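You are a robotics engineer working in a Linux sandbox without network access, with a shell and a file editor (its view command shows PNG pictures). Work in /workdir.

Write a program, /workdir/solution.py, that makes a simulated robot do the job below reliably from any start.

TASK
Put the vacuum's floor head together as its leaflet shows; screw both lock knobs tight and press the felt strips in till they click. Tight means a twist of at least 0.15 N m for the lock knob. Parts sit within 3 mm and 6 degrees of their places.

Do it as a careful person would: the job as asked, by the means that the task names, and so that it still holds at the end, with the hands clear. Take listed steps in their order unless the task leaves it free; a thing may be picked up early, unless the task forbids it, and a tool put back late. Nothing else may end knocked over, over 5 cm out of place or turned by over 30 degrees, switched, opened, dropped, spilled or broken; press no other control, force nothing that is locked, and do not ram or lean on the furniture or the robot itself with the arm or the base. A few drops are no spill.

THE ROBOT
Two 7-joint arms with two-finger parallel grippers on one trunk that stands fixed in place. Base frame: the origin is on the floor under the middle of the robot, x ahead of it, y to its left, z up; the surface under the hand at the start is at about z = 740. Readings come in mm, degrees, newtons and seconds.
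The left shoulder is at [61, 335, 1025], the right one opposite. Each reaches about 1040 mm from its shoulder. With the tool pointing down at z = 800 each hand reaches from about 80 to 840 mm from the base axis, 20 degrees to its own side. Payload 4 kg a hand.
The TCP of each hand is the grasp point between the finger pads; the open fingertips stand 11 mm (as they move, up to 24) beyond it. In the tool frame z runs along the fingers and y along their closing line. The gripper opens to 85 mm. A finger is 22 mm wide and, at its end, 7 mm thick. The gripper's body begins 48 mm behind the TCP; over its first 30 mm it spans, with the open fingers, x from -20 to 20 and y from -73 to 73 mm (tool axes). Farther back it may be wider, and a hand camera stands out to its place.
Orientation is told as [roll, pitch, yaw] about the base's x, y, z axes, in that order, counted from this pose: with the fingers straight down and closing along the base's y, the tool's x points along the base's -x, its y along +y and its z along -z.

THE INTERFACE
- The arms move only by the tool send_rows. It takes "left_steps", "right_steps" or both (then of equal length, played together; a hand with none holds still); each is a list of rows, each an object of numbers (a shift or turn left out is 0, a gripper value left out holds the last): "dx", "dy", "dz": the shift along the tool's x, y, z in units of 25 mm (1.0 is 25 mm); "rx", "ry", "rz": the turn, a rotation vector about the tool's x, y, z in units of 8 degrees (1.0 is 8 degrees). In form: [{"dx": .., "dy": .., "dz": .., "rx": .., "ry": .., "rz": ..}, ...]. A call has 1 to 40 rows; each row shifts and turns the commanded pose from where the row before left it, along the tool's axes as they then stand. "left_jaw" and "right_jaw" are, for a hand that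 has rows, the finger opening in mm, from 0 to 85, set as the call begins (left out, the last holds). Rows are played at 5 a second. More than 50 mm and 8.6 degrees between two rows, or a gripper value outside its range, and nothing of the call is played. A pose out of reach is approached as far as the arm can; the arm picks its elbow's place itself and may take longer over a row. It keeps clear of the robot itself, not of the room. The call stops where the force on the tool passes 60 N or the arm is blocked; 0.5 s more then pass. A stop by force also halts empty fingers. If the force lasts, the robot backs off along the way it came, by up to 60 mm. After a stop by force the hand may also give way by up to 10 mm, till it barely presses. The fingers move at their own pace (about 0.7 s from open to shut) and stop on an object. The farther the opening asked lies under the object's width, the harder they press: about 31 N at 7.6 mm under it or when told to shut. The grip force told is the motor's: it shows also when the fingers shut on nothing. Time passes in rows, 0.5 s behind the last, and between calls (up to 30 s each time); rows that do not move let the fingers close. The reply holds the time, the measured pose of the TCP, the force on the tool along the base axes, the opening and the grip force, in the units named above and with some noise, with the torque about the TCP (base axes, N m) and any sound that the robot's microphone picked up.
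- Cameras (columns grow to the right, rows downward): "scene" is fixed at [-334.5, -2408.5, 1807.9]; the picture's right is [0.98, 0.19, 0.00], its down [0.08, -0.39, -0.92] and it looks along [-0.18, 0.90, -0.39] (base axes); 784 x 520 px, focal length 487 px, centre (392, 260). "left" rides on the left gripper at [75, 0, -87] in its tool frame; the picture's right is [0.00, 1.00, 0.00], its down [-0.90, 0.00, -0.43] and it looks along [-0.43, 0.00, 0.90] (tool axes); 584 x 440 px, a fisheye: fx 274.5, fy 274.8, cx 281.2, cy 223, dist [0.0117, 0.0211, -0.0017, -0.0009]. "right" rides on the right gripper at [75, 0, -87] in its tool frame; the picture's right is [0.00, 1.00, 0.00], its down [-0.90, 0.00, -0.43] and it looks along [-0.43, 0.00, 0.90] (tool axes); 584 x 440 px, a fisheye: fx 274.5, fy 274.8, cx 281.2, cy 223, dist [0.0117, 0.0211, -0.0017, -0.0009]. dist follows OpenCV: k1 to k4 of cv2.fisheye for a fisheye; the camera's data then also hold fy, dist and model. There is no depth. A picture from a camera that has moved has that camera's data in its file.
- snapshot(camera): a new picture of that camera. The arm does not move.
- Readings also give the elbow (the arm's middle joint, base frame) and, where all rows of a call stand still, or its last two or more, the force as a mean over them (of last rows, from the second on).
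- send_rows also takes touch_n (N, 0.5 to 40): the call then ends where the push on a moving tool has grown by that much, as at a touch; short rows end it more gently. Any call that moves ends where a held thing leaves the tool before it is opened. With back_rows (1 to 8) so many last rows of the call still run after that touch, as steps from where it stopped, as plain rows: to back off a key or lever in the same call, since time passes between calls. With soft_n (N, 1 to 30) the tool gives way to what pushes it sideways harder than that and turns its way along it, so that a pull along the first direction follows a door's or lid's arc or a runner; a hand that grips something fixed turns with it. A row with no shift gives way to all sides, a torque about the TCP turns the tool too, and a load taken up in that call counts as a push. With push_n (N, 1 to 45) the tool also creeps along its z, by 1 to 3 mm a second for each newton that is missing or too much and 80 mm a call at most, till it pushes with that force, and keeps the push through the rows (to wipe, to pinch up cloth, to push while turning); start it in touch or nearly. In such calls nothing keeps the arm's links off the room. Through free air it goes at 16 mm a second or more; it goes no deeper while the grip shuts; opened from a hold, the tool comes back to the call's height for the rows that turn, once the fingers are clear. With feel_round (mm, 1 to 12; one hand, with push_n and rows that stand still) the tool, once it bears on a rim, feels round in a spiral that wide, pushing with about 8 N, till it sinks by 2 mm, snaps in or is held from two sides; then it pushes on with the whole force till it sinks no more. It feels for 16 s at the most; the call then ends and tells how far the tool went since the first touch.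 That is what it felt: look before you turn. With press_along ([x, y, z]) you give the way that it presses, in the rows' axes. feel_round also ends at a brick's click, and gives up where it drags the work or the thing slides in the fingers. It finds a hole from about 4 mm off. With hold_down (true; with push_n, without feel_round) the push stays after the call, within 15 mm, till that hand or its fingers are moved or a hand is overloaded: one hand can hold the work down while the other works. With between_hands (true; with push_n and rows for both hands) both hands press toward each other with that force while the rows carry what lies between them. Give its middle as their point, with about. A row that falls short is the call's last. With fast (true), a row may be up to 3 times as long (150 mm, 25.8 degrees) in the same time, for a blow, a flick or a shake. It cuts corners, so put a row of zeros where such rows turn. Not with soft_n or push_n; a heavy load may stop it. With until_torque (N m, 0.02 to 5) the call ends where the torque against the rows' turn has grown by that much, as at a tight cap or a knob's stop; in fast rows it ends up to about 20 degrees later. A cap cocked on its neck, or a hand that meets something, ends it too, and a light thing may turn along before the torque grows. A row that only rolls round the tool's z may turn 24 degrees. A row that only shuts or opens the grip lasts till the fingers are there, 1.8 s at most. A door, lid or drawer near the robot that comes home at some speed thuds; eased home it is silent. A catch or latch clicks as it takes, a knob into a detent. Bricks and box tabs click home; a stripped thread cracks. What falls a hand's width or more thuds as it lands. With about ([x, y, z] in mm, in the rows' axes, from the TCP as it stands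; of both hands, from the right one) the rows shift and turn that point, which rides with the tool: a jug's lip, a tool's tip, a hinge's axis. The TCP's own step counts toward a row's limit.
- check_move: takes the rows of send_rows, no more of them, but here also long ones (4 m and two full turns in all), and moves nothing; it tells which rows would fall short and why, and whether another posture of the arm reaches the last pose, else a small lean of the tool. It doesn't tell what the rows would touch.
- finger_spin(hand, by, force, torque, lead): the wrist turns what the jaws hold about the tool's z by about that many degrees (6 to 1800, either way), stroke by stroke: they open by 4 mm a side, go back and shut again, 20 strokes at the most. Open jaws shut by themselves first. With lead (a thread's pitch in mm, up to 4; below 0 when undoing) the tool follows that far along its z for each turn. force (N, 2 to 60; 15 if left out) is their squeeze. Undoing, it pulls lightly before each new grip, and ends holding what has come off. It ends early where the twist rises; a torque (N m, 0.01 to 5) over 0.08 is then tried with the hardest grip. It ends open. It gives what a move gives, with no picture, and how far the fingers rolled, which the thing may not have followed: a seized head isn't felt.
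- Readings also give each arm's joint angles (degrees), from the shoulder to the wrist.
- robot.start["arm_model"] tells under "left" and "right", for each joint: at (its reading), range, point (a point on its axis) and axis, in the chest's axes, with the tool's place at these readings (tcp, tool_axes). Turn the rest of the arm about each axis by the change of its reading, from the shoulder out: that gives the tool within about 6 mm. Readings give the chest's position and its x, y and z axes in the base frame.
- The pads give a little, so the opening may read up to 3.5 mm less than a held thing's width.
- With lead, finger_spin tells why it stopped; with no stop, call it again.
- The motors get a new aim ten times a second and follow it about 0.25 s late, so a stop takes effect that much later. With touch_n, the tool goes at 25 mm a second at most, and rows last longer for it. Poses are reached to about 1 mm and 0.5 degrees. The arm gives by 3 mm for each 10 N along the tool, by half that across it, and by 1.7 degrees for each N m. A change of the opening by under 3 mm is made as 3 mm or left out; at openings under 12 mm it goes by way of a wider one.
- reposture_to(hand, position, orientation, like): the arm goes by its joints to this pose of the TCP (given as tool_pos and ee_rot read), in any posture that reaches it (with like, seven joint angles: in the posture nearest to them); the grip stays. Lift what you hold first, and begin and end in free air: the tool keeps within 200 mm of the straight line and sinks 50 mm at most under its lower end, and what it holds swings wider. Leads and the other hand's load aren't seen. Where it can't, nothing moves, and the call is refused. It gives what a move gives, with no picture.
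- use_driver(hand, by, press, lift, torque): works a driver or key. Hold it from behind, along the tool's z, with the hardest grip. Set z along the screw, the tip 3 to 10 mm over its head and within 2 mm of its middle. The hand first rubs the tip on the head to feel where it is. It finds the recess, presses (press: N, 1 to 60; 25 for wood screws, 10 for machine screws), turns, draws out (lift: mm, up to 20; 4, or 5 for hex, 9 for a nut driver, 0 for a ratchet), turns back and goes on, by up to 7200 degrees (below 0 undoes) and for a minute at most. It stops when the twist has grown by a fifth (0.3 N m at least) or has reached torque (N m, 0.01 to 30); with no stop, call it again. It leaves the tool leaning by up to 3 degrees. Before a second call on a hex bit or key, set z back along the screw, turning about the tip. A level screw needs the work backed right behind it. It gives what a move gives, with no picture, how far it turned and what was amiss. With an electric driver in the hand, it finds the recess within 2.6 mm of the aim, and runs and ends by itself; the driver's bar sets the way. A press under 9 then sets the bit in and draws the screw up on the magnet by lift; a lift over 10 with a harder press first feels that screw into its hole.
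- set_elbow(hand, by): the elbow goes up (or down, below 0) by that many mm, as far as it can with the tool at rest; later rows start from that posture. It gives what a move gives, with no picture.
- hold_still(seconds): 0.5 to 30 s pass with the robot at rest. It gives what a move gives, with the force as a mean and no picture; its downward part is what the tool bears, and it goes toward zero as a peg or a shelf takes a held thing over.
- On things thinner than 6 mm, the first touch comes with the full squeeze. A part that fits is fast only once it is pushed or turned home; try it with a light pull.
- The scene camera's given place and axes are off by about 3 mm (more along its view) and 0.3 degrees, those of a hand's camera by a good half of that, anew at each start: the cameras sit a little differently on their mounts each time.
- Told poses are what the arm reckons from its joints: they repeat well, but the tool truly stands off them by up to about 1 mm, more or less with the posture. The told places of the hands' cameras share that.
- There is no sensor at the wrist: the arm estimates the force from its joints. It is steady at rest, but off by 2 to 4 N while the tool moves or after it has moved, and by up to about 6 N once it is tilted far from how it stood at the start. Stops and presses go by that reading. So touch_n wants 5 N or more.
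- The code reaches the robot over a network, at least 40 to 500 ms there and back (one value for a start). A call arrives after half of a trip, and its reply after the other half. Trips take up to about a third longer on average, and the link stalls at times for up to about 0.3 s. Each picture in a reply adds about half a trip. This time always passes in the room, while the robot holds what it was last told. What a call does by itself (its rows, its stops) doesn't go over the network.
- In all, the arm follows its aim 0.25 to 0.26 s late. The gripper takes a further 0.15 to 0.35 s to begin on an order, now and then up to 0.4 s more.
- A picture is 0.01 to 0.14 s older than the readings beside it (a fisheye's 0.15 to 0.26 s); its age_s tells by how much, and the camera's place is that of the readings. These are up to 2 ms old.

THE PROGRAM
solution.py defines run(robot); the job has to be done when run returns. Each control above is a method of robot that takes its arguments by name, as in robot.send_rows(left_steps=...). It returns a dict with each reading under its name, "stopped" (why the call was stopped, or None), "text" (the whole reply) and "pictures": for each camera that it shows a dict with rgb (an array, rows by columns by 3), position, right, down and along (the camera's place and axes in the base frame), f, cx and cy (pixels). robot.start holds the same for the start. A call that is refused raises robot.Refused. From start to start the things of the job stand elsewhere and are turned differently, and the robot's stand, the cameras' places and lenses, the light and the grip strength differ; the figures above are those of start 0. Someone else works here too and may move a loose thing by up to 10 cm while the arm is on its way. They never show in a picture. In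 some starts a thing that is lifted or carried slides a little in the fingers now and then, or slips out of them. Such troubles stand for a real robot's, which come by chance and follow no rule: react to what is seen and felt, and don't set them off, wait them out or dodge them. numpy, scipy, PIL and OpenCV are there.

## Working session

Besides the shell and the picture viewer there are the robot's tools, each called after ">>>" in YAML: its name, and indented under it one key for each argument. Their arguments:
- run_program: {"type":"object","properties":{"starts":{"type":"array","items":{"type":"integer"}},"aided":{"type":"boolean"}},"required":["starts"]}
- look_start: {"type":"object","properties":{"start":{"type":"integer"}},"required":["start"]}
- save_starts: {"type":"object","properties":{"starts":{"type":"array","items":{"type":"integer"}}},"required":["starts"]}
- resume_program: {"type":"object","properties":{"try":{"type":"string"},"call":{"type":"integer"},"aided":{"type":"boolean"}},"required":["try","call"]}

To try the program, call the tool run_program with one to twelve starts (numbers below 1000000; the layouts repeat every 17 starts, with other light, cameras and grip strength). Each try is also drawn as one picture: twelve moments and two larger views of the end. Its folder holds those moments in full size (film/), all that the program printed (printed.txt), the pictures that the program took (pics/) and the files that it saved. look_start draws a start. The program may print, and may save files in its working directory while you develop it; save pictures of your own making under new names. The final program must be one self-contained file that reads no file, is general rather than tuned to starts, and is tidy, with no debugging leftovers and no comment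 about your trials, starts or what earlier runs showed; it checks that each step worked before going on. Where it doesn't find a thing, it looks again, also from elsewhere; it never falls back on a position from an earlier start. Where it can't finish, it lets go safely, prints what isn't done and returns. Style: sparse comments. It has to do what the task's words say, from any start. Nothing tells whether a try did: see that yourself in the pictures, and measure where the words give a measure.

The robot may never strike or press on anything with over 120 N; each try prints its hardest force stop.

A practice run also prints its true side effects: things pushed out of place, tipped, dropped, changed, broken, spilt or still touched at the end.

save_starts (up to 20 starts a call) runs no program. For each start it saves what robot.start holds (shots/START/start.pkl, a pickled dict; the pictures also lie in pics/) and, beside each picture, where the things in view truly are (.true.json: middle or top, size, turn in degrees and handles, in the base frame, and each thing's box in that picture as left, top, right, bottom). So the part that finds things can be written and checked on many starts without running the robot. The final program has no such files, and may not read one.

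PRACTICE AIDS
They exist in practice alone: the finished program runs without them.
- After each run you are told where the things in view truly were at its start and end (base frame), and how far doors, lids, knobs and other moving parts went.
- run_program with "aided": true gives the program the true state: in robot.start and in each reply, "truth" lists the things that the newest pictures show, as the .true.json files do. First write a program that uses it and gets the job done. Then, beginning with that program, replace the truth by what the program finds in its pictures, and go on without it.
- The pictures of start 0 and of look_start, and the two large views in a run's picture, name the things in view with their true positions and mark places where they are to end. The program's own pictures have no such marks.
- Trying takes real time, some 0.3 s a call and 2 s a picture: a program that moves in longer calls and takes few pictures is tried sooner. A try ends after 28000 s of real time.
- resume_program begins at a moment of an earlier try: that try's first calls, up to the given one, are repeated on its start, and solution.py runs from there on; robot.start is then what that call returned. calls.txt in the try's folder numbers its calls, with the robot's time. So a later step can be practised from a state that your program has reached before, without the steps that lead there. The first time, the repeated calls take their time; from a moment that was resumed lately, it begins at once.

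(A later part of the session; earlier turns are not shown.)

```bash
cd /workdir/dev; cat src/50_arm.py src/60_grips.py
```

```text
# The arms

STILL = {'dx': 0.0}
KNOB_PITCH = 1.0
MOST_LAG = np.array([2, 2, 1.5, 0.7, 0.7, 0.7])


class Arm:
    def __init__(self, robot, side):
        self.robot, self.side = robot, side
        self.out = 1 if side == 'left' else -1
        start = robot.start
        model = start['arm_model'][side]
        joints = np.array(model['point']) @ np.array(start['chest axes']) + start['chest position']
        self.shoulder = joints[1]
        self.upper, self.fore = norm(joints[3] - joints[1]), norm(joints[5] - joints[3])
        self.hand = norm(np.subtract(model['tcp'], model['point'][5]))
        self.mount, self.offset, self.clicked = np.eye(4), np.zeros(3), False
        self.wood = wood_tint(start['pictures'][side]['rgb'])
        self.read(start)
        self.aim, self.lag = self.pose, np.zeros(6)
        self.camera = inv(self.pose) @ camera_pose(start['pictures'][side])
        self.first_view = self.view(start)

    def read(self, reply):
        self.reply = reply
        roll, pitch, yaw = reply[self.side + '_ee_rot']
        position = reply[self.side + '_tool_pos'] + self.offset
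        self.pose = shift(*position) @ turn(Z, yaw) @ turn(Y, pitch) @ turn(X, roll) @ DOWN
        self.gap = reply[self.side + '_finger_gap']
        self.squeeze = reply[self.side + '_finger_force']
        self.force = np.array(reply[self.side + '_ft_force'], float)
        self.torque = np.array(reply[self.side + '_ft_torque'], float)
        self.last_joint = reply[self.side + '_joint angles'][6]
        self.clicked |= re.search('heard:.*(snap|click)', reply['text']) is not None
        return reply

    def wrist(self, tools):
        """Stretch of the arm (1 is straight), bend and roll of the wrist, with the elbow up."""
        line = tools[..., :3, 3] - self.hand * tools[..., :3, 2] - self.shoulder
        length = norm(line, axis=-1, keepdims=True).clip(150, self.upper + self.fore - 0.01)
        way = unit(line)
        up = unit(Z - way * way[..., 2:])
        along = (self.upper ** 2 - self.fore ** 2 + length ** 2) / (2 * length)
        rise = np.sqrt(np.maximum(self.upper ** 2 - along ** 2, 0))
        elbow = along * way + rise * unit(up + 0.2 * self.out * np.cross(up, way))
        forearm = np.einsum('...i,...ij->...j', unit(line - elbow), tools[..., :3, :3])
        return norm(line, axis=-1) / (self.upper + self.fore), angle(forearm, Z), -heading(forearm.T)

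    def strain(self, tools):
        """Grows toward the limits of the arm; below 1 the pose is within them."""
        stretch, bend, roll = self.wrist(tools)
        ahead = tools[..., 0, 3] - self.hand * np.maximum(tools[..., 0, 2], 0)
        return np.max([(stretch - 0.89) / 0.1, (0.52 - stretch) / 0.15, (bend - 92) / 18, (35 - bend) / 22,
                       (abs(roll) - 125) / 38, (270 - ahead) / 130], axis=0).clip(0)

    def eased(self, tool):
        """The pose, leaning toward the shoulder as much as it takes to reach it."""
        axis = unit(np.cross(tool[:3, 3] - self.shoulder, Z))
        for lean in range(0, 40, 3):
            leaning = turned(tool, turn(axis, lean))
            if self.wrist(leaning)[0] < 0.985:
                break
        return leaning

    def send(self, rows, jaw=None, **options):
        if jaw is not None:
            options[self.side + '_jaw'] = float(np.clip(jaw, 0, 85))
        return self.read(self.robot.send_rows(**{self.side + '_steps': rows}, **options))

    def play(self, poses, jaw=None, **options):
        """Runs through the poses, a row each. Returns why it stopped early, if it did."""
        for first in range(0, len(poses), 40):
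            chain = [self.aim] + poses[first:first + 40]
            steps = [untwist(inv(a) @ b) / (25, 25, 25, 8, 8, 8) for a, b in zip(chain, chain[1:])]
            reply = self.send([dict(zip(('dx', 'dy', 'dz', 'rx', 'ry', 'rz'), map(float, s))) for s in steps],
                              jaw, **options)
            self.aim = chain[-1]
            if reply['stopped']:
                way = unit(chain[-1][:3, 3] - chain[0][:3, 3])
                self.aim = shift(*way * (way @ (self.pose - self.aim)[:3, 3])) @ self.aim
            miss = untwist(inv(self.aim) @ self.pose)
            if norm(miss[:3]) > 4 or norm(miss[3:]) > 2.5 or 'measured one' in (reply['stopped'] or ''):
                self.aim = self.pose
            if reply['stopped']:
                return reply['stopped']
        return None

    @staticmethod
    def between(a, b, step):
        """Poses along the straight line from a to b."""
        offset, rotation = b[:3, 3] - a[:3, 3], untwist(b @ inv(a))[3:]
        n = int(np.ceil(max(norm(offset) / step, norm(rotation) / 8, 1e-3)))
        return [shift(*offset * k / n) @ turned(a, turn(rotation, k / n)) for k in range(1, n + 1)]

    def move(self, goal, step=20, jaw=None, **options):
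        return self.play(self.between(self.aim, goal, step), jaw, **options)

    def route(self, a, b, step):
        """Poses from a to b, rolling the way round that the last joint allows."""
        (yaw_a, lean_a), (yaw_b, lean_b) = yaw_and_lean(a), yaw_and_lean(b)
        roll = self.wrist(a)[2]
        roll += 360 * round((self.out * self.last_joint - roll) / 360)

        def poses(by):
            n = int(np.ceil(max(norm(b[:3, 3] - a[:3, 3]) / step, np.hypot(by, norm(lean_b - lean_a)) / 7.5, 1)))
            return [tool_pose(a[:3, 3] + (b - a)[:3, 3] * t, yaw_a + by * t, lean_a + (lean_b - lean_a) * t)
                    for t in np.arange(1, n + 1) / n]

        def final_roll(path):
            return abs(np.unwrap([roll] + [self.wrist(p)[2] for p in path], period=360)[-1])

        return min((poses(wrap(yaw_b - yaw_a) + k) for k in (0, -360, 360)), key=final_roll)

    def travel(self, goal, height, jaw=None, step=35):
        """Up to the height, across and down to the goal."""
        over = [self.eased(shift(z=max(0, height - p[2, 3])) @ p) for p in (self.aim, goal)]
        if norm((goal - self.aim)[:2, 3]) < 3 and norm(untwist(inv(goal) @ self.aim)[3:]) < 3:
            path = self.between(self.aim, goal, 20)
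        else:
            path = (self.between(self.aim, over[0], 25) + self.route(*over, step) + self.between(over[1], goal, 20))
        stopped = self.play(path + [goal], jaw)
        miss = untwist(inv(goal) @ self.pose)
        if not stopped and (norm(miss[:3]) > 4 or norm(miss[3:]) > 2.5):
            self.reposture(over[1])
            stopped = self.move(goal)
            miss = untwist(inv(goal) @ self.pose)
        if stopped or norm(miss[:3]) > 4 or norm(miss[3:]) > 2.5:
            raise Trouble(f'the {self.side} hand did not get there: {stopped or "out of reach"}')
        self.lag = np.zeros(6)

    def reposture(self, goal):
        roll, pitch, yaw = Rotation.from_matrix((goal @ DOWN)[:3, :3]).as_euler('xyz', degrees=True)
        try:
            self.read(self.robot.reposture_to(hand=self.side, position=(goal[:3, 3] - self.offset).tolist(),
                                              orientation=[float(roll), float(pitch), float(yaw)]))
        except self.robot.Refused as refusal:
            raise Trouble(f'the {self.side} hand cannot get there: {refusal}') from None
        self.aim = self.pose

    def jaws(self, opening):
        self.send([STILL] * 5, opening)

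    def view(self, reply):
        picture = reply['pictures'][self.side]
        told = shift(*self.offset) @ camera_pose(picture)
        return View(picture, told, told @ inv(self.camera), self.gap, self.mount, self.wood)

    def holds(self, width, askew=False):
        return -3.5 < self.gap - width < (9 if askew else 2) and self.squeeze > 5

    def spin(self, degrees, torque):
        self.read(self.robot.finger_spin(hand=self.side, by=degrees, torque=torque,
                                         lead=KNOB_PITCH if degrees > 0 else -KNOB_PITCH))
        self.aim = self.pose
        return self.reply['fingers rolled'], self.reply['stopped'] or ''

    def look(self, rest=1.0):
        self.read(self.robot.hold_still(seconds=rest))
        return self.view(self.robot.snapshot(camera=self.side))

    def close_in(self, poses, step=8, **options):
        """Goes through the poses one by one, making up at each for the miss at the last."""
        for pose in poses:
            stopped = self.move(pose @ twist(self.lag), step, **options)
            if stopped:
                return stopped
            self.lag = np.clip(self.lag + 0.7 * untwist(inv(self.pose) @ pose), -MOST_LAG, MOST_LAG)
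        return None

    def viewpoint(self, target, roll, distance, slant=20, lean=(0, 0)):
        """A pose from which the camera sees the target, with about this roll of the wrist."""
        spot = self.camera[:3, 3] + distance * np.array([-np.sin(np.radians(slant)), 0, np.cos(np.radians(slant))])
        outward = target - self.shoulder
        tool = tool_pose(target, heading(outward) + 180 - roll) @ turn(X, lean[0]) @ turn(Y, lean[1])
        axis = unit(np.cross(outward, Z))
        poses = [turned(tool, turn(axis, extra)) @ shift(*-spot) for extra in (0, 5, -5, 10, -10, 16, -16, 22, 28, 35)]
        return next((p for p in poses if self.strain(p) < 0.9), min(poses, key=self.strain))


# Grips

Grip = namedtuple('Grip', 'axis width point depth cost feel', defaults=[0])
GRIPS = {
    THROAT: [Grip(Y, 37.8, (10, 0, 22), 5, 0), Grip(Z, 34.8, (12, 0, 17.4), 5, 0.5)],
    MOTOR: [Grip(X, 25.4, (0, 0, 11), 3, 0), Grip(Z, 19.6, (0, 0, 10), 4, 0.5)],
    BLOCK: [Grip(X, 22, (0, y, 31), 3.5, 0) for y in (-2.5, -0.5, 0.5, 2.5)] + [
        Grip(X, 22, (0, 0, 21), 3, 0.2), Grip(Y, 12, (0, 0, 21), 5, 0.2)],
    IDLER: [Grip(Y, 5.8, (-6, 0, 0), -4.8, 0, 1.2), Grip(X, 23.5, (0, 0, 0), 3, 0.5)],
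    BRUSH: [Grip(X, 34, (0, 0, 0), 7, 0)],
    WHEEL: [Grip(Y, 13.8, (0, 0, 0), -8, 0), Grip(X, 47.6, (0, 0, 0), 4, 0.5)],
    ROLLER: [Grip(Y, 19.8, (0, 0, 0), -4.5, 0, 1.6), Grip(X, 19.6, (0, 0, 0), 4, 0.5)],
    PLATE: [Grip(X, 7.6, (17, 0, 9), 4, 0)],
    KNOB: [Grip(X, 25.4, (0, 0, 6.5), 4, 0)],
    FELT: [Grip(X, 11.7, (0, 0, 6), 3, 0), Grip(Y, 59.7, (0, 0, 4.7), 3, 0.5), Grip(Z, 9.5, (0, 0, 4.7), 3, 0.5)],
}
Hold = namedtuple('Hold', 'tool width cost feel')
Plan = namedtuple('Plan', 'arm hold opening pick target')


@lru_cache(maxsize=None)
def holds(shape):
    """The ways to hold a shape: poses of the tool in the shape's frame."""
    found = []
    for grip, lean, short in itertools.product(
            GRIPS[shape], [0, 5, -5, 10, -10, 16, -16, 23, -23] + list(range(30, 331, 15)), (0, 1.5, 3, 4.5, 6)):
        if lean and grip.axis is SPIN_AXIS.get(shape):
            continue
        along = apply(turn(grip.axis, lean), X if grip.axis is Z else -Z)
        tip = tip_depth(grip.width)
        tool = frame(np.c_[np.cross(grip.axis, along), grip.axis, along], grip.point + (grip.depth - short - tip) * along)
        skin = apply(inv(tool), shape.skin)
        pressed = ((abs(skin[:, 0]) < 11) & (skin[:, 2] < tip) & (abs(shape.normals @ grip.axis) > 0.85)
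                   & (abs(abs(skin[:, 1]) - grip.width / 2) < (5 if shape is BRUSH else 1.5)))
        area = shape.areas[pressed].sum() / 2
        if area > 25 and gripper(round(grip.width + 3)).distance(apply(inv(tool), shape.surface)).min() > 0.8:
            cost = grip.cost + 0.12 * short + 20 / area
            found += [Hold(tool @ turn(Z, flip), grip.width, cost, grip.feel) for flip in (0, 180)]
    return found


def variants(shape, pose):
    """The poses in which a shape looks the same as in this one, and a small cost for each."""
    spins = range(0, 360, 15) if shape in SPIN_AXIS else [0]
    options = [(pose @ twin @ turn(SPIN_AXIS.get(shape, Z), spin), (k > 0) + (spin > 0))
               for k, twin in enumerate(twins(shape)[:1 if shape in (KNOB, MOTOR) else 2]) for spin in spins]
    return np.array([p for p, _ in options]), np.array([c for _, c in options]) * (0.6 if SPIN_AXIS.get(shape) is Y else 0)


def tilt(tools):
    return angle(tools[..., :3, 2], -Z)


def clearance(tool, gap, bodies):
    """How near the hand comes to any of the bodies, in mm, up to 10."""
    hand, least = gripper(round(gap)), 10
    for shape, pose in bodies:
        relative = inv(tool) @ pose
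        if hand.distance(apply(relative, [shape.middle]))[0] < shape.radius + least:
            points = apply(relative, shape.surface)
            points = points[((points > hand.lo - least) & (points < hand.hi + least)).all(1)]
            least = min(least, shape.distance(apply(inv(relative), hand.corners)).min(),
                        hand.distance(points).min(initial=10))
    return least


def crowding(room):
    return np.inf if room < 0.6 else 1.5 / room


def best_plan(arm_costs, body, targets, target_costs, others, failed, steepest, skews=(0,)):
    """The best way to take a thing and set it down at one of the targets, unlike the failed plans; or None."""
    shape = body.shape
    sources, source_costs = variants(shape, body.pose)

    def ranked(arm, tools, costs):
        strain, steep = arm.strain(tools), tilt(tools)
        costs = np.where((strain < 1) & (steep < steepest), costs + 1.5 * strain ** 2 + steep / 25 + (steep / 40) ** 2, np.inf)
        return [(costs[k], tools[k], k) for k in np.argsort(costs)[:6] if costs[k] < np.inf]

    options = []
    for hold in holds(shape):
        tip = shift(z=tip_depth(hold.width) - 5)
        picks = np.concatenate([sources @ hold.tool @ tip @ turn(X, skew) @ inv(tip) for skew in skews])
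        pick_costs = np.concatenate([source_costs + (skew / 12) ** 2 for skew in skews])
        if tilt(picks).min() < steepest and tilt(targets @ hold.tool).min() < steepest:
            for arm, arm_cost in arm_costs.items():
                again = sum((picks[:, :3, :3] * old.pick[:3, :3]).sum((1, 2)) > 2.9 for old in failed if old.arm is arm)
                ends = ranked(arm, picks, pick_costs + arm_cost + again), ranked(arm, targets @ hold.tool, target_costs)
                if all(ends):
                    options.append((hold.cost + ends[0][0][0] + ends[1][0][0], arm, hold, *ends))
    best, least = None, np.inf
    for bound, arm, hold, picks, places in sorted(options, key=lambda option: option[0])[:150]:
        if bound + 0.6 > least:
            break
        pick_cost, opening, pick = min(
            ((cost + crowding(min(clearance(tool, hold.width + extra, others),
                                  clearance(tool, hold.width + extra, [body]) + 1)), hold.width + extra, tool)
             for cost, tool, _ in picks[:3] for extra in ((6,) if hold.feel else (6, 10, 16, 24))),
            key=lambda entry: entry[0])
        if hold.cost + pick_cost + places[0][0] < least:
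            place_cost, k = min((cost + crowding(clearance(tool, hold.width + 4, others)), k) for cost, tool, k in places)
            if hold.cost + pick_cost + place_cost < least:
                best, least = Plan(arm, hold, opening, pick, targets[k]), hold.cost + pick_cost + place_cost
    return best
```

```bash
cd /workdir/dev; sed -n 1,330p src/70_job.py
```

```text
# The job

Step = namedtuple('Step', 'name shape seats entry rest', defaults=[0])
STEPS = [
    Step('suction throat', THROAT, [shift(33, 0, 4)], 7),
    Step('brush motor', MOTOR, [shift(25, -62, 16.5)], 7),
    Step('idler gear', IDLER, [shift(6.5, -94, 26.5)], 7),
    Step('bearing block', BLOCK, [shift(-18, y, 4) for y in (-110, 110)], 13),
    Step('brush roll', BRUSH, [shift(-18, 0, 26.5)], 17),
    Step('rear wheel', WHEEL, [shift(90, y, 34.8) for y in (-38, 38)], 30),
    Step('front roller', ROLLER, [shift(-50, y, 36.6) for y in (-70, 70)], 7),
    Step('sole plate', PLATE, [shift(0, 0, 40)], 15),
    Step('lock knob', KNOB, [shift(48, y, 43) for y in (-100, 100)], 12, 6.7),
    Step('felt strip', FELT, [shift(17, y, 43) for y in (-58, 58)], 5, 1.6),
]
CRADLES = {IDLER: [shift(-117, -330, 18)], BRUSH: [shift(118, -278, 22)], PLATE: [shift(25, 278, 12)],
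           WHEEL: [shift(-37, y, 25) for y in (-195, -260)], ROLLER: [shift(-117, y, 18) for y in (-195, -260)]}
CLEAR_HEIGHT = 72


class Part:
    def __init__(self, step):
        self.step, self.shape, self.name = step, step.shape, step.name
        self.pose = self.held = self.width = self.seat = self.last_seen = None
        self.fast, self.turned, self.failed = not step.rest, 0, []


def convincing(found):
    return found.edges > 0.6 and found.colour > 0.4


def lies_level(shape, pose):
    return angle(upright(shape, pose)[:3, 2], Z) < 4


class Failure(Exception):
    """The job cannot go on."""


class Job:
    def __init__(self, robot):
        self.robot = robot
        self.arms = [Arm(robot, 'left'), Arm(robot, 'right')]
        self.parts = [Part(step) for step in STEPS for _ in step.seats]
        self.shell = self.board = self.working = None

    # What is where

    def body(self, part):
        return Body(part.shape, part.pose if part.seat is None else self.shell @ part.seat)

    def things(self, *but):
        bodies = [self.body(part) for part in self.parts if part.pose is not None and part not in but]
        return [Body(SHELL, self.shell)] + [Body(BRISTLES if shape is BRUSH else shape, pose) for shape, pose in bodies]

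    def obstacles(self, *but):
        return self.things(*but) + [Body(shape, self.board) for shape in (BOARD, TABLE, LEAFLET)]

    def closed(self):
        return any(part.shape is PLATE and part.seat is not None for part in self.parts)

    def grid(self):
        """Points just over the board and the table round it."""
        grid = apply(self.board, np.dstack([*np.mgrid[-200:260:4, -500:500:4], np.zeros((115, 250))]))
        grid[..., 2] = self.floor(grid) + 6
        return grid

    def floor(self, points):
        """The height of what a thing would rest on there."""
        height = self.board[2, 3] + TABLE.hi[2]
        slabs = [(self.board, solid.lo, solid.hi) for solid in BOARD.solids[:2]] + [(self.shell, (-64, -125), (64, 125, 4))]
        if self.closed():
            slabs.append((self.shell, (-64, -125), (64, 125, 43)))
        for pose, lo, hi in slabs:
            local = apply(inv(pose), points)[..., :2]
            height = np.where(((local > lo[:2]) & (local < hi[:2])).all(-1), pose[2, 3] + hi[2], height)
        return height

    # Looking

    def use(self, arm):
        """Gives the work to this arm and takes the other one out of its way."""
        if self.working is not arm:
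            for other in self.arms:
                if other is not arm:
                    self.park(other)
            self.working = arm
        return arm

    def park(self, arm):
        arm.travel(tool_pose((380, arm.out * 430, 1020), 90 * arm.out), 915)

    def height(self, arm):
        return self.shell[2, 3] + CLEAR_HEIGHT + 30

    def view_of(self, arm, target, roll, distance, slant=20, lean=(0, 0)):
        goal = self.use(arm).viewpoint(target, roll, distance, slant, lean)
        goal = shift(z=max(0, self.height(arm) - 15 - goal[2, 3])) @ goal
        arm.travel(goal, self.height(arm), jaw=85)
        return arm.look()

    def nearest_arm(self, place):
        return min(self.arms, key=lambda arm: abs(norm((place - arm.shoulder)[:2]) - 480) - 60 * (arm is self.working))

    def find_shell(self):
        views = [arm.first_view for arm in self.arms]
        for arm, x in itertools.product(self.arms, (400, 600, 0)):
            grid = np.dstack([*np.mgrid[250:900:8, -450:450:8], np.full((82, 113), 780)])
            for place in spots(SHELL, views, [], grid, 2):
                evidence = Evidence(SHELL, place, views, [], reach=80)
                poses = np.array([shift(*place[:2], 751) @ turn(Z, yaw) for yaw in range(0, 360, 10)])
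                pose = evidence.sift(poses[evidence.match(poses)[0].argmax()], (25, 25, 1, 0.1, 0.1, 8), rounds=10)
                both = [finding(evidence, evidence.sift(pose @ turn(Z, flip), (12, 12, 1, 0.1, 0.1, 4)),
                                (4, 4, 2, 0.1, 0.1, 2)) for flip in (0, 180)]
                found = max(both, key=lambda found: found.score)
                if found.colour > 0.6:
                    self.shell = self.board = level(found.pose)
                    return
            if x:
                arm.travel(arm.viewpoint(np.array([x, arm.out * 120, 750]), -arm.out * 90, 380, 10), 1000)
                views.append(arm.look())
        raise Trouble('the shell was not found')

    def feel_height(self, arm):
        """The shell's height, from a touch on its floor."""
        spot = tool_pose(apply(self.shell, (-25, 0, 3.2 + tip_depth(0))), 180)
        arm.travel(shift(z=10) @ spot, self.height(arm), jaw=0)
        arm.move(shift(z=-8) @ spot, 1, touch_n=6)
        return self.shell[2, 3] + (arm.pose - spot)[2, 3]

    def calibrate(self, arm):
        """Measures how the hand's camera sits, and makes both arms agree on where the shell is."""
        sweep = ((140, (0, 0)), (90, (18, 0)), (30, (0, -20)), (-30, (0, 18)), (-90, (18, 0)), (-140, (-15, -15)))
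        views = [self.view_of(arm, apply(self.shell, (10, 0, 27)), arm.out * roll, 215, 15, lean) for roll, lean in sweep]
        shell, arm.mount, support = max((calibrate(views, self.shell @ shift(*nudge)) for nudge in (
            (0, 0, 0), (2, 2, 0), (-2, -2, 0))), key=lambda result: result[2])
        if support < 0.4:
            raise Trouble(f'the {arm.side} camera could not be calibrated')
        if arm is self.arms[0]:
            self.shell = level(shell)
        rise = self.feel_height(arm) - shell[2, 3]
        note('floor touch', rise, untwist(arm.mount), support)
        if abs(rise) < 3:
            shell, arm.mount, support = calibrate(views, shift(z=rise) @ shell, 0.1)
        if arm is self.arms[0]:
            self.shell = self.board = level(shell)
        arm.offset = (self.shell - shell)[:3, 3]
        arm.aim, arm.pose = shift(*arm.offset) @ arm.aim, shift(*arm.offset) @ arm.pose
        for view in views:
            view.told = shift(*arm.offset) @ view.told
            view.set_mount(arm.mount)
        note('calibrated', arm.side, untwist(arm.mount), arm.offset, support, self.shell)
        return views

    def sweep(self, arm, extra_roll=0):
        stops = ((-90, 60, -135), (-90, 300, -135), (110, 300, -135), (110, 300, 0), (-90, 300, 0), (-90, 60, 0))
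        return [self.view_of(arm, apply(self.board, (x, arm.out * y, 0)), arm.out * (roll + extra_roll), 280, 8) for x, y, roll in stops]

    def by_leaflet(self, place):
        x, y, _ = apply(inv(self.board), place)
        return x > LEAFLET.lo[0] and abs(y) < LEAFLET.hi[1]

    def credible(self, part, found):
        """Is it a real part? Near the leaflet, which shows pictures of parts, it has to lie on the table."""
        skin = apply(found.pose, part.shape.skin)
        if self.by_leaflet(skin.mean(0)) and (found.edges < 0.62 or (skin[:, 2] - self.floor(skin)).min() > 3):
            return False
        return (found.edges > 0.48 and found.colour > 0 and found.edges + 0.5 * found.colour > 0.72
                and not self.taken(part, found.pose))

    def likely_places(self, part, views, count):
        places = spots(part.shape, views, self.things(), self.grid(), 20)
        places = [place for place in places if not self.taken(part, shift(*place - part.shape.middle))]
        return sorted(places, key=self.by_leaflet)[:count]

    def find(self, parts, views):
        """Looks in the pictures for these like parts: in their cradles, then where their colour shows."""
        shape, missing = parts[0].shape, list(parts)

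        def candidates():
            for pose in (self.board @ cradle for cradle in CRADLES.get(shape, [])):
                yield refine(self.evidence(parts[0], pose, best_views(pose[:3, 3], views, 3)), pose)
            for place in self.likely_places(missing[0], views, len(missing) + 3):
                near = best_views(place, views, 3)
                if near and not self.taken(missing[0], shift(*place - shape.middle)):
                    yield search(shape, place, near, self.things(), self.board, self.floor)

        doubtful = []
        for found in candidates():
            note('candidate', parts[0], found.pose, found[1:])
            if convincing(found) and self.credible(missing[0], found):
                missing.pop(0).pose = found.pose
                if not missing:
                    return
            else:
                doubtful.append(found)
        for found in sorted(doubtful, key=lambda found: -found.edges):
            if missing and self.credible(missing[0], found):
                missing.pop(0).pose = found.pose

    def taken(self, part, pose):
        """Does another part lie where this one would be?"""
        middle = apply(pose, [part.shape.middle])
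        return any(shape.distance(apply(inv(other), middle))[0] < 3 or (
            shape is part.shape and apart(shape, other, pose)[0] < 10) for shape, other in self.things(part)[1:])

    def evidence(self, part, pose, views):
        return Evidence(part.shape, apply(pose, part.shape.middle), views, self.things(part), self.board)

    def survey(self):
        self.find_shell()
        views = []
        for arm in self.arms:
            views += self.calibrate(arm) + self.sweep(arm)
        for step in sorted(STEPS, key=lambda step: (step.shape not in CRADLES, step.shape in (MOTOR, BLOCK))):
            self.find([part for part in self.parts if part.step is step], views)

    def close_views(self, arm, place, rolls, distance=170):
        rolls = sorted(rolls, key=lambda roll: abs(roll - arm.wrist(arm.pose)[2]))
        return [self.view_of(arm, place, roll, distance, 22) for roll in rolls]

    def inspect(self, arm, part, place):
        """Looks at a place from close by and sets the part's pose, or None if it is not there."""
        views, found = self.close_views(arm, place, (-60, 60)), None
        if part.pose is not None:
            found = refine(self.evidence(part, part.pose, views), part.pose)
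            note('refined', part, found.pose, found[1:])
        if found is None or not convincing(found) or not lies_level(part.shape, found.pose):
            views += self.close_views(arm, place, (150,))
            found = search(part.shape, place, views, self.things(part), self.board, self.floor)
            note('searched', part, found.pose, found[1:])
        part.pose = found.pose if self.credible(part, found) else None
        if part.pose is not None:
            part.last_seen = apply(part.pose, part.shape.middle)

    def hunt(self, part):
        """Looks for a part whose place is not known: round where it was last, then everywhere, twice."""
        for attempt in range(part.last_seen is None, 3):
            if attempt == 0:
                views = self.close_views(self.nearest_arm(part.last_seen), part.last_seen, (-120, 0, 120), 270)
            else:
                views = [view for arm in self.arms for view in self.sweep(arm, 130 * (attempt - 1))]
            for place in self.likely_places(part, views, 3):
                self.inspect(self.nearest_arm(place), part, place)
                if part.pose is not None:
                    return
        raise Failure(f'the {part.name} was not found')

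    def shell_body(self):
        return Body(CLOSED_SHELL if self.closed() else SHELL, self.shell)

    def seated(self):
        """The parts that lie in the shell in plain view."""
        return [part for part in self.parts if part.seat is not None and (part.step.rest or not self.closed())]

    def follow_shell(self, view, *others):
        """The shell lies loose on its mat, so it is measured anew in each near picture."""
        others = [*others, *map(self.body, self.seated())]
        about = frame(origin=view.at_height(view.centre, self.shell[2, 3] + 30))
        pose, support = fit(self.shell_body(), [view], others, (3, 3, 0.4, 0.12, 0.12, 1.5),
                            (5, 4, 3, 2, 1.4, 1, 0.8, 0.8), about)
        note('shell', untwist(inv(self.shell) @ pose), support, pose)
        if support < 0.35:
            raise Trouble('the shell is no longer where it was')
        self.shell = about @ swing(pose[:3, 2], Z) @ inv(about) @ pose

    def review(self):
        """Looks over the work afresh: where the shell lies, and whether its parts are still in."""
        shape, middle = self.shell_body().shape, apply(self.shell, (10, 0, 27))
        views = [self.view_of(self.working, middle, roll, 230, 12) for roll in (-70, 70)]
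        evidence = Evidence(shape, middle, views, [], reach=110)
        poses = np.array([shift(x, y) @ self.shell @ turn(Z, yaw) for x, y, yaw in itertools.product(
            range(-100, 101, 25), range(-100, 101, 25), range(-40, 41, 20))])
        moved = evidence.sift(poses[evidence.match(poses)[0].argmax()], (15, 15, 0.1, 0.1, 0.1, 10), rounds=10)
        others = [self.body(part) for part in self.seated()]
        pose, support = max((fit(Body(shape, pose), views, others, (4, 4, 0.4, 0.1, 0.1, 2), (5, 4, 3, 2, 1.4, 1, 0.8))
                             for pose in (self.shell, moved)), key=lambda result: result[1])
        note('review', untwist(inv(self.shell) @ moved), untwist(inv(self.shell) @ pose), support, pose)
        if support < 0.35:
            raise Failure('the shell was lost from sight')
        self.shell = level(pose)
        for part in self.seated():
            evidence = self.evidence(part, self.shell @ part.seat, views)
            pose, support = fit(self.body(part), views, evidence.others, (1, 1, 0.4, 1, 1, 1), (2, 1.4, 1, 0.8))
            _, (colour,), (area,) = evidence.match(pose[None])
            note('  still in', part, support, colour, area)

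    # Taking and putting

    def grasp(self, part, plan):
        arm, hold = self.use(plan.arm), plan.hold
        tips = apply(plan.pick, (0, 0, tip_depth(plan.opening)))[2]
        standoff = max(25, (self.shell[2, 3] + 58 - tips) / -plan.pick[2, 2])
        arm.travel(arm.eased(plan.pick @ shift(z=-standoff)), self.height(arm), jaw=85)
        view = arm.look()
        evidence = self.evidence(part, part.pose, [view])
        pose, edges = fit(self.body(part), [view], evidence.others, (2, 2, 0.4, 0.5, 0.5, 2))
        colour = evidence.match(pose[None])[1][0]
        note('before grip', part, pose, colour, edges, apart(part.shape, pose, part.pose))
        if evidence.views and (edges < 0.3 or colour < 0 or apart(part.shape, pose, part.pose)[0] > 4):
            raise Trouble(f'the {part.name} is no longer where it was')
        pick = pose @ inv(part.pose) @ plan.pick
        part.pose = pose
        arm.jaws(plan.opening)
        stopped = arm.move(pick @ shift(z=-14), 5, touch_n=10) or arm.close_in(
            [pick @ shift(z=-d) for d in (9, 5, 2, 0)], touch_n=8)
        if hold.feel and not stopped:
            stopped = arm.move(arm.aim @ shift(z=hold.feel), 0.5, touch_n=5)
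        miss = untwist(inv(arm.pose) @ pick)
        note('at grip', miss, stopped)
        if norm(miss[:3]) > 2.8:
            raise Trouble(f'something is in the way at the {part.name}')
        arm.jaws(max(0, hold.width - 8))
        miss = untwist(inv(arm.pose) @ pick)
        note('gripped', arm.gap, arm.squeeze, arm.force, miss)
        if not arm.holds(hold.width, askew=True):
            raise Trouble(f'the {part.name} was not gripped well')
        part.held, part.pose = twist(miss * (1, 0, 1, 0, 1, 0)) @ inv(hold.tool), None
        part.width, arm.clicked = hold.width, False

    def lift(self, arm, part):
        self.measure_held(part, arm.look(), (2, 1, 0.3, 0.5, 0.7, 0.7))
        part.fast, part.turned = not part.step.rest, 0
        stopped = arm.move(shift(z=14) @ arm.aim, 4, touch_n=15)
        if stopped:
            raise Trouble(f'the {part.name} did not come up: {stopped}')
        self.check_grip(arm, part)

    @staticmethod
    def check_grip(arm, part):
```

```bash
cd /workdir/dev; sed -n 330,600p src/70_job.py; cat e_log.py build.py t_state.py t_plan.py
```

```text
    def check_grip(arm, part):
        if not arm.holds(part.width):
            raise Trouble(f'the {part.name} slipped in the hand')

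    def carry(self, arm, part, goal):
        hang = max((tool[2, 3] - apply(tool @ part.held, part.shape.surface)[:, 2].min()) for tool in (arm.aim, goal))
        arm.travel(goal, max(self.height(arm), self.shell[2, 3] + CLEAR_HEIGHT + hang), step=25)
        self.check_grip(arm, part)

    @staticmethod
    def measure_held(part, view, slack):
        about = frame(view.tool[:3, :3], apply(view.tool @ part.held, part.shape.middle))
        pose, support = fit(Body(part.shape, view.tool @ part.held), [view], (), slack, about=about)
        note('in hand', part, pose, untwist(inv(about) @ pose @ inv(view.tool @ part.held) @ about), support)
        part.held = inv(view.tool) @ pose

    def insert(self, arm, part, seat):
        """Lets the held part down into its seat, trying a little to each side where it meets the rim."""
        entry, rest = part.step.entry, part.step.rest
        hover = max(entry + 14, 48 - apply(seat, part.shape.surface)[:, 2].min())

        def goal(rise):
            return shift(z=rise) @ self.shell @ seat @ inv(part.held)

        def height():
            return (arm.pose - goal(0))[2, 3]

        self.carry(arm, part, goal(hover))
        for aside in ((0, 0), (-1.2, 0), (1.2, 0), (0, 1.2), (0, -1.2), (-2.4, 0), (2.4, 0)):
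            view = arm.look()
            self.measure_held(part, view, (1, 1, 1, 0.5, 1.5, 0.7))
            if part.shape is not PLATE:
                self.follow_shell(view, Body(part.shape, view.tool @ part.held))
            near = [goal(rise) @ shift(*aside) for rise in np.linspace(hover - 3, entry + 2, 4)]
            inside = [goal(rise) @ shift(*aside) for rise in [*np.arange(entry - 6, rest + 8, -7), rest - 5]]
            stopped = arm.close_in(near, touch_n=8)
            note('at entry', untwist(inv(arm.pose) @ near[-1]), stopped)
            stopped = stopped or arm.close_in(inside, 1, touch_n=7)
            note('down', aside, height(), arm.force, untwist(inv(arm.pose) @ goal(0)), stopped)
            if rest + 1.5 < height() < entry + 2:
                stopped = arm.move(shift(z=rest - 6 - height()) @ arm.aim, 1, touch_n=9)
                note('down again', height(), arm.force, untwist(inv(arm.pose) @ goal(0)), stopped)
            self.check_grip(arm, part)
            if height() < rest + 1.5:
                return
            arm.move(shift(z=max(hover - height(), 3)) @ arm.aim, 4)
        raise Trouble(f'the {part.name} does not go into its seat')

    def let_go(self, arm, part):
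        """Opens a little and draws the hand back."""
        if part.held is not None:
            part.last_seen = apply(arm.pose @ part.held, part.shape.middle)
            part.pose, part.held = upright(part.shape, arm.pose @ part.held), None
        arm.jaws(arm.gap + 4)
        arm.play([arm.aim @ shift(z=-d) for d in (2, 4, 6, 10, 16, 23, 30)])

    def confirm(self, arm, part, seat):
        """Checks in a picture that the part lies in its seat."""
        arm.travel(arm.eased(shift(z=max(0, self.shell[2, 3] + 85 - arm.aim[2, 3])) @ arm.aim), 0, jaw=85)
        view = arm.look()
        part.seat = seat
        try:
            self.follow_shell(view)
            pose, support = fit(self.body(part), [view], self.things(part), (3, 3, 0.4, 1, 1, 3))
            off = apart(part.shape, pose, self.shell @ seat)
            note('seated', part, pose, untwist(inv(self.shell @ seat) @ pose), support)
            if support < 0.25 or off[0] > 2 or off[1] > 4:
                raise Trouble(f'the {part.name} does not sit in its place')
        except Trouble:
            part.seat = None
            raise

    def resting_places(self, part, seat, near):
        """Upright poses on free parts of the board, and what each costs on the way on to the seat."""
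        if part.shape in CRADLES:
            cradles = [self.board @ cradle for cradle in CRADLES[part.shape]]
            return variants(part.shape, min(cradles, key=lambda pose: (self.taken(part, pose), norm(pose[:3, 3] - near))))
        places = apply(self.board, [(x, y, -2) for x in range(-125, 150, 20) for y in range(-370, 380, 20)])
        clutter = np.vstack([apply(pose, shape.surface) for shape, pose in self.obstacles(part)])
        clutter = clutter[clutter[:, 2] > self.board[2, 3] - 1]
        room = cKDTree(clutter[:, :2]).query(places[:, :2])[0] - part.shape.radius
        tools = np.array([tool_pose(p + 30 * Z, 0) for p in [*places, (self.shell @ seat)[:3, 3]]])
        stretches = [arm.wrist(tools)[0] for arm in self.arms]
        reach = np.min([np.maximum(stretch[:-1], stretch[-1]) for stretch in stretches], axis=0)
        costs = 15 / room.clip(1, 40) + 20 * (reach - 0.92).clip(0) + norm(places - near, axis=1) / 600
        chosen = []
        for k in np.argsort(costs):
            if len(chosen) < 5 and room[k] > 8 and all(norm(places[k] - places[j]) > 70 for j in chosen):
                chosen.append(k)
        poses = [shift(*places[k]) @ turn(Z, yaw) for k in chosen for yaw in range(0, 360, 20)]
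        costs = np.repeat(costs[chosen], 18)
        if part.shape is FELT:
            # A strip may be let go leaning and just over the board: it falls flat.
            poses = [pose @ shift(z=5) @ turn(Y, lean) for lean in (0, 20, -20) for pose in poses]
            costs = np.r_[costs, costs + 1.2, costs + 1.2]
        return np.array(poses), costs

    def set_down(self, arm, part, target):
        goal = target @ inv(part.held)
        self.carry(arm, part, shift(z=16) @ goal)
        stopped = arm.close_in([shift(z=rise) @ goal for rise in (12, 8, 5)], 3, touch_n=8) or arm.move(
            shift(z=-12) @ goal @ twist(arm.lag), 1, touch_n=6)
        if stopped:
            arm.move(shift(z=1.5) @ arm.aim)
        note('set down', (arm.pose - goal)[2, 3], stopped)
        self.let_go(arm, part)

    def plan(self, part, seat):
        """A plan that takes the part to its seat or, if it lies awkwardly, stands it up on the board first."""
        arms = {arm: 0.3 * (arm is not self.working) for arm in self.arms}
        body, others = self.body(part), self.obstacles(part)
        if lies_level(*body):
            plan = best_plan(arms, body, *variants(part.shape, self.shell @ seat), others, part.failed,
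                             4 if part.step.rest else 25)
            if plan:
                return plan, True
        places = self.resting_places(part, seat, part.pose[:3, 3])
        return best_plan(arms, body, *places, others, part.failed, 52, (0, 10, -10, 20, -20)), False

    def rests_at(self, part, seat):
        """Does the part lie in the seat, or on it and still to be fastened?"""
        place = self.shell @ seat
        off = untwist(inv(place) @ nearest_twin(part.shape, part.pose, place))
        return norm(off[:2]) < 2 and -2 < off[2] < 2 + part.step.rest * (not part.fast) and norm(off[3:]) < 4

    def put_in(self, part, seat):
        """One go at a part; it ends with the part in its seat, or upright on the board for the next go."""
        if part.pose is None:
            self.hunt(part)
        plan, _ = self.plan(part, seat)
        part.last_seen = apply(part.pose, part.shape.middle)
        self.inspect(plan.arm if plan else self.nearest_arm(part.last_seen), part, part.last_seen)
        if part.pose is None:
            raise Trouble(f'the {part.name} is no longer where it was')
        there = self.rests_at(part, seat)
        if there and part.fast:
            part.seat = seat
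            return
        plan, direct = self.plan(part, seat)
        if plan is None:
            raise Trouble(f'no grip reaches the {part.name}')
        arm, target = self.use(plan.arm), inv(self.shell) @ plan.target
        note('plan', part, direct, arm.side, plan.hold.width, plan.opening, tilt(plan.pick), tilt(plan.target @ plan.hold.tool), untwist(plan.hold.tool @ DOWN), plan.target[:3, 3])
        part.failed.append(plan)
        if part.shape is PLATE:
            arm.travel(shift(z=65) @ plan.target @ plan.hold.tool, self.height(arm), jaw=85)
            self.follow_shell(arm.look())
        self.grasp(part, plan)
        if not there:
            self.lift(arm, part)
            if not direct:
                self.set_down(arm, part, plan.target)
                part.failed.pop()
                return
            self.insert(arm, part, target)
        if part.shape is KNOB:
            self.screw(arm, part)
        self.let_go(arm, part)
        if part.shape is FELT:
            self.press(arm, part, seat)
        self.confirm(arm, part, seat)

    @staticmethod
    def screw(arm, part):
        """Turns the knob down its stud until it is tight; one that jams early is undone and started again."""
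        for _ in range(6):
            rolled, stopped = arm.spin(1800, 0.22)
            part.turned += rolled
            note('spin', rolled, stopped, arm.pose[:3, 3])
            if 'torque' in stopped and part.turned > 1500:
                note('spin', *arm.spin(20, 0.32))
                part.fast = True
                return
            if 'torque' in stopped:
                arm.spin(-part.turned - 180, 0.32)
                part.turned = 0
            elif stopped or part.turned > 3500:
                break
        raise Trouble(f'the {part.name} did not get tight')

    def press(self, arm, part, seat):
        """Presses on the felt with the shut fingers, harder and harder, until it clicks."""
        top = frame(arm.aim[:3, :3], apply(self.shell @ seat, (0, 0, FELT.hi[2]))) @ shift(z=-tip_depth(0))

        def touch():
            arm.close_in([shift(z=rise) @ top for rise in (12, 8, 5)])
            arm.move(shift(z=-4) @ top @ twist(arm.lag), 1, touch_n=6)
            return (arm.pose - top)[2, 3]

        arm.jaws(0)
        before = touch()
        for force in (12, 20, 28, 36, 45):
            if not arm.clicked:
                arm.send([STILL] * 4, push_n=force)
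        arm.aim = arm.pose
        note('pressed', before, (arm.pose - top)[2, 3], arm.force, arm.clicked)
        part.fast = arm.clicked or before - touch() > 0.9
        arm.move(shift(z=25) @ top, 6)
        if not part.fast:
            raise Trouble(f'the {part.name} did not click')

    def recover(self, part, seat):
        """After trouble: sets down what the hand still holds, and takes the hand up."""
        arm = self.working
        if part.held is not None and arm.holds(part.width, askew=True):
            targets, costs = self.resting_places(part, seat, arm.pose[:3, 3])
            tools, others = targets @ inv(part.held), self.obstacles(part)
            costs = costs + 3 * arm.strain(tools) ** 2 + tilt(tools) / 25
            best = min(np.argsort(costs)[:12], key=lambda k: costs[k] + crowding(clearance(tools[k], part.width + 4, others)))
            try:
                return self.set_down(arm, part, targets[best])
            except Trouble:
                if arm.holds(part.width, askew=True):
                    arm.move(shift(z=self.board[2, 3] - arm.aim[2, 3]) @ arm.aim, 3, touch_n=6)
        dropped = part.held is not None and arm.gap < part.width - 3.5
        self.let_go(arm, part)
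        if dropped:
            part.pose, part.last_seen[2] = None, self.floor(part.last_seen) + 6

    def install(self, step, seat):
        for _ in range(8):
            loose = [part for part in self.parts if part.step is step and part.seat is None]
            part = min(loose, key=lambda part: np.inf if part.pose is None else part.pose[1, 3])
            try:
                checkpoint(self, step, seat)
                self.put_in(part, seat)
            except Trouble as trouble:
                print(f'Trying again: {trouble}')
                note('TROUBLE', trouble)
                self.recover(part, seat)
                self.review()
            if part.seat is not None:
                return
        raise Failure(f'the {step.name} could not be put in')


def run(robot):
    job = Job(robot)
    try:
        job.survey()
        for step in STEPS:
            if step.shape is PLATE:
                job.review()
            for seat in step.seats:
                job.install(step, seat)
    except (Trouble, Failure) as reason:
        print(f'Stopped: {reason}. Not done:', ', '.join(part.name for part in job.parts if part.seat is None))
    else:
        job.review()
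    for arm in job.arms:
        try:
            job.park(arm)
        except Trouble as trouble:
            print(f'Not parked: {trouble}')
import pickle as _pk, time as _time, os as _os, traceback as _tb
_LOG = open('log.txt', 'w')
class _S: truth = []; t = 0; calls = 0; shots = []; t0 = _time.time(); job = None; last = None
def _truth_of(name, pose, shape):
    ts = [t for t in _S.truth if t['name'] == name]
    if not ts: return '(no truth)'
    c = apply(pose, {SHELL: (41, 0, 27), PLATE: (27, 0, 6), ROLLER: (0, 0, 0), WHEEL: (0, 0, 0), IDLER: (0, 0, 0), BRUSH: (0, 0, 0)}.get(shape, shape.middle))
    t = min(ts, key=lambda t: norm(c - t['centre']))
    yaw = heading(pose[:3, 1]) - 90 if SPIN_AXIS.get(shape) is Y else yaw_of(pose)
    return 'err%s dyaw %.1f tilt %.0f/%s true%s' % (c - t['centre'], (yaw - t['yaw'] - 90 + 90) % 180 - 90, angle(pose[:3, 2], Z), t['tilt'], [int(v) for v in t['centre']])
def note(*a):
    np.set_printoptions(precision=2, suppress=True, linewidth=200)
    part = [x for x in a if isinstance(x, Part)]
    def f(x):
        if isinstance(x, (float, np.floating)): return '%.2f' % x
        if isinstance(x, tuple): return '(' + ' '.join(f(y) for y in x) + ')'
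        if isinstance(x, Part): return x.name
        if isinstance(x, np.ndarray) and x.shape == (4, 4):
            name, shape = (part[0].name, part[0].shape) if part else ('floor head shell', SHELL)
            return '@%s y%.1f ' % (np.round(x[:3, 3], 1), yaw_of(x)) + (_truth_of(name, x, shape) if a[0] not in ('stand up',) else '')
        if isinstance(x, str) and x.startswith('stopped in'): return x[:60]
        return str(x)
    print('#%d t%.0f' % (_S.calls, _S.t), *map(f, a), file=_LOG, flush=True)
def checkpoint(job, step, seat):
    state = dict(shell=job.shell, board=job.board, working=job.working and job.working.side, step=STEPS.index(step), seat=[k for k, s in enumerate(step.seats) if s is seat][0],
                 parts=[{k: v for k, v in vars(p).items() if k not in ('step', 'shape', 'failed')} for p in job.parts],
                 arms=[{k: v for k, v in vars(a).items() if k not in ('robot', 'first_view', 'reply')} for a in job.arms])
    _pk.dump(state, open('state_%03d.pkl' % _S.calls, 'wb'))
    note('==== GO', step.name, 'real %.0f' % (_time.time() - _S.t0))
class _Spy:
    def __init__(self, robot): self._r = robot; self.start = robot.start; self.Refused = robot.Refused
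    def __getattr__(self, name):
        fn = getattr(self._r, name)
        def call(**k):
            r = fn(**k); _S.calls += 1; _S.t = r.get('t', _S.t); _S.last = r
            if name == 'snapshot': _S.truth = r.get('truth') or []
            extra = [l for l in r['text'].split('\n') if l and not l.startswith(('left', 'right', 'chest', 't:', 'stopped in'))] if name != 'snapshot' else []
            if extra: note('   reply', name, extra)
            if name != 'snapshot' and r.get('stopped') and 'as much as was asked' not in r['stopped']: note('   stop', ' ' + r['stopped'])
            return r
        return call
_look = Arm.look
def _logged_look(self, *a):
    v = _look(self, *a); pic = dict(_S.last['pictures'][self.side]); pic.pop('rgb')
    _S.shots.append(dict(call=_S.calls, pic=pic, told=v.told, tool=v.tool, gap=v.gap, mount=self.mount, wood=self.wood, side=self.side, truth=_S.truth,
        shell=_S.job.shell, board=_S.job.board, parts=[(p.name, p.pose, p.held, p.seat) for p in _S.job.parts]))
    return v
Arm.look = _logged_look
_TRACE = open('trace.txt', 'w')
_play = Arm.play
def _logged_play(self, poses, jaw=None, **o):
    r = _play(self, poses, jaw, **o); np.set_printoptions(precision=2, suppress=True, linewidth=250)
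    print('#%d' % _S.calls, self.side, len(poses), 'to', poses[-1][:3, 3], 'aim', (self.aim - poses[-1])[:3, 3], 'at', (self.pose - poses[-1])[:3, 3], untwist(self.pose @ inv(poses[-1]))[3:],
          'lag', self.lag[:3], 'F', self.force, 'q', self.reply[self.side + '_joint angles'], 'STOP' if r else '', file=_TRACE, flush=True)
    return r
Arm.play = _logged_play
_mh = Job.measure_held
def _logged_mh(part, view, *a):
    ts = [np.array(t['centre'], float) for t in _S.truth if t['name'] == part.name]
    if ts: note('true in hand', apply(inv(view.tool), min(ts, key=lambda c: norm(c - view.tool[:3, 3]))))
    return _mh(part, view, *a)
Job.measure_held = staticmethod(_logged_mh)
_init = Job.__init__
def _logged_init(self, robot): _init(self, robot); _S.job = self
Job.__init__ = _logged_init
_run = run
def run(robot):
    try: _main(_Spy(robot))
    except Exception: note(_tb.format_exc()); print(_tb.format_exc()[-600:])
    finally: _pk.dump(_S.shots, open('shots.pkl', 'wb')); note('END real %.0f' % (_time.time() - _S.t0))
_main = _run
import sys, glob
parts=sorted(glob.glob('/workdir/dev/src/[0-9]*.py'))
txt=''.join(open(p).read() for p in parts).rstrip()+'\n'
open('/workdir/dev/sol.py','w').write(txt)
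for extra in sys.argv[1:]: txt+='\n\n'+open(extra).read()
open('/workdir/solution.py','w').write(txt)
from ds import *
sol.note=lambda *a: None
def restore(path):
    st=pickle.load(open(path,'rb')); n=int(path.split('start')[1].split('/')[0])%17
    class R: start=pickle.load(open(f'/workdir/shots/{n}/start.pkl','rb'))
    job=Job(R); job.shell,job.board=st['shell'],st['board']
    for p,d in zip(job.parts,st['parts']): vars(p).update(d)
    job.working=[a for a in job.arms if a.side==st['working']][0]
    return job,STEPS[st['step']],STEPS[st['step']].seats[st['seat']]
if __name__=='__main__':
    job,step,seat=restore(sys.argv[1])
    for p in job.parts:
        if p.step is step and p.seat is None and p.pose is not None:
            t0=time.time(); plan,direct=job.plan(p,seat)
            print(p.name,p.pose[:3,3],direct,plan and (plan.arm.side,plan.hold.width,plan.hold.cost,plan.opening,tilt(plan.pick),tilt(plan.target@plan.hold.tool),angle(plan.target[:3,2],Z),plan.target[:3,3]),time.time()-t0)
import re, sys, time, pickle
from ds import *
sol.note=lambda *a: None
def layouts():
    for blk in open('/workdir/starts.txt').read().split('START ')[1:]:
        L=blk.strip().split('\n'); rows=[]
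        for l in L[1:]:
            m=re.match(r'\s*([a-z ]+?)\s+(\[.*?\]) (\[.*?\]) (\S+) (\S+) (\[.*\])',l)
            rows.append(dict(name=m[1],centre=eval(m[2]),yaw=float(m[4]),tilt=int(m[5]),foot_top_z=eval(m[6])))
        yield int(L[0].split()[0]),rows
class R: pass
def make(n,rows):
    R.start=pickle.load(open(f'/workdir/shots/{n}/start.pkl','rb')); job=Job(R)
    c=[r for r in rows if 'shell' in r['name']][0]['centre']; job.shell=job.board=shift(c[0]-41,c[1],751)
    for r in rows:
        if 'shell' in r['name']: continue
        b=truth_body(r); P=b.pose
        if b.shape not in CRADLES and r['tilt']:
            mid=shift(*r['centre']); loc=apply(inv(job.board),r['centre'])
            if r['tilt']==90: P=mid@turn(Z,r['yaw']+90)@turn(X if b.shape is BLOCK else Y,90)@shift(*-b.shape.middle)
            else:
                out=-X if loc[0]<-150 and abs(loc[1])<415 else X if loc[0]>170 else Y*np.sign(loc[1])
                P=mid@turn(np.cross(Z,out),r['tilt'])@turn(Z,r['yaw']+90)@shift(*-b.shape.middle)
                sk=apply(P,b.shape.skin); P=shift(z=(job.floor(sk)-sk[:,2]).max())@P
        next(p for p in job.parts if p.shape is b.shape and p.pose is None).pose=P
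    return job
if __name__=='__main__':
  for n,rows in layouts():
    if str(n) not in sys.argv[1:]: continue
    job=make(n,rows); print('layout',n,job.shell[:3,3])
    for step in STEPS:
        for seat in step.seats:
            part=min((p for p in job.parts if p.step is step and p.seat is None),key=lambda p:p.pose[1,3])
            t0=time.time(); plan,cost=best_plan(job.arms,job.body(part),*variants(part.shape,job.shell@seat),job.obstacles(part),30)
            print('  %-15s'%part.name,'tilt %3.0f'%angle(part.pose[:3,2],Z),'%.1fs'%(time.time()-t0),None if plan is None else (plan.arm.side,'w%.0f o%.0f'%(plan.hold.width,plan.opening),'tilts %.0f %.0f'%(tilt(plan.pick),tilt(plan.target@plan.hold.tool)),'cost %.1f/%.1f'%(cost,plan.hold.cost),'clr %.1f %.1f'%(clearance(plan.pick,plan.opening,job.obstacles(part)),clearance(plan.target@plan.hold.tool,plan.hold.width+4,job.obstacles(part)))))
            part.seat=seat
```

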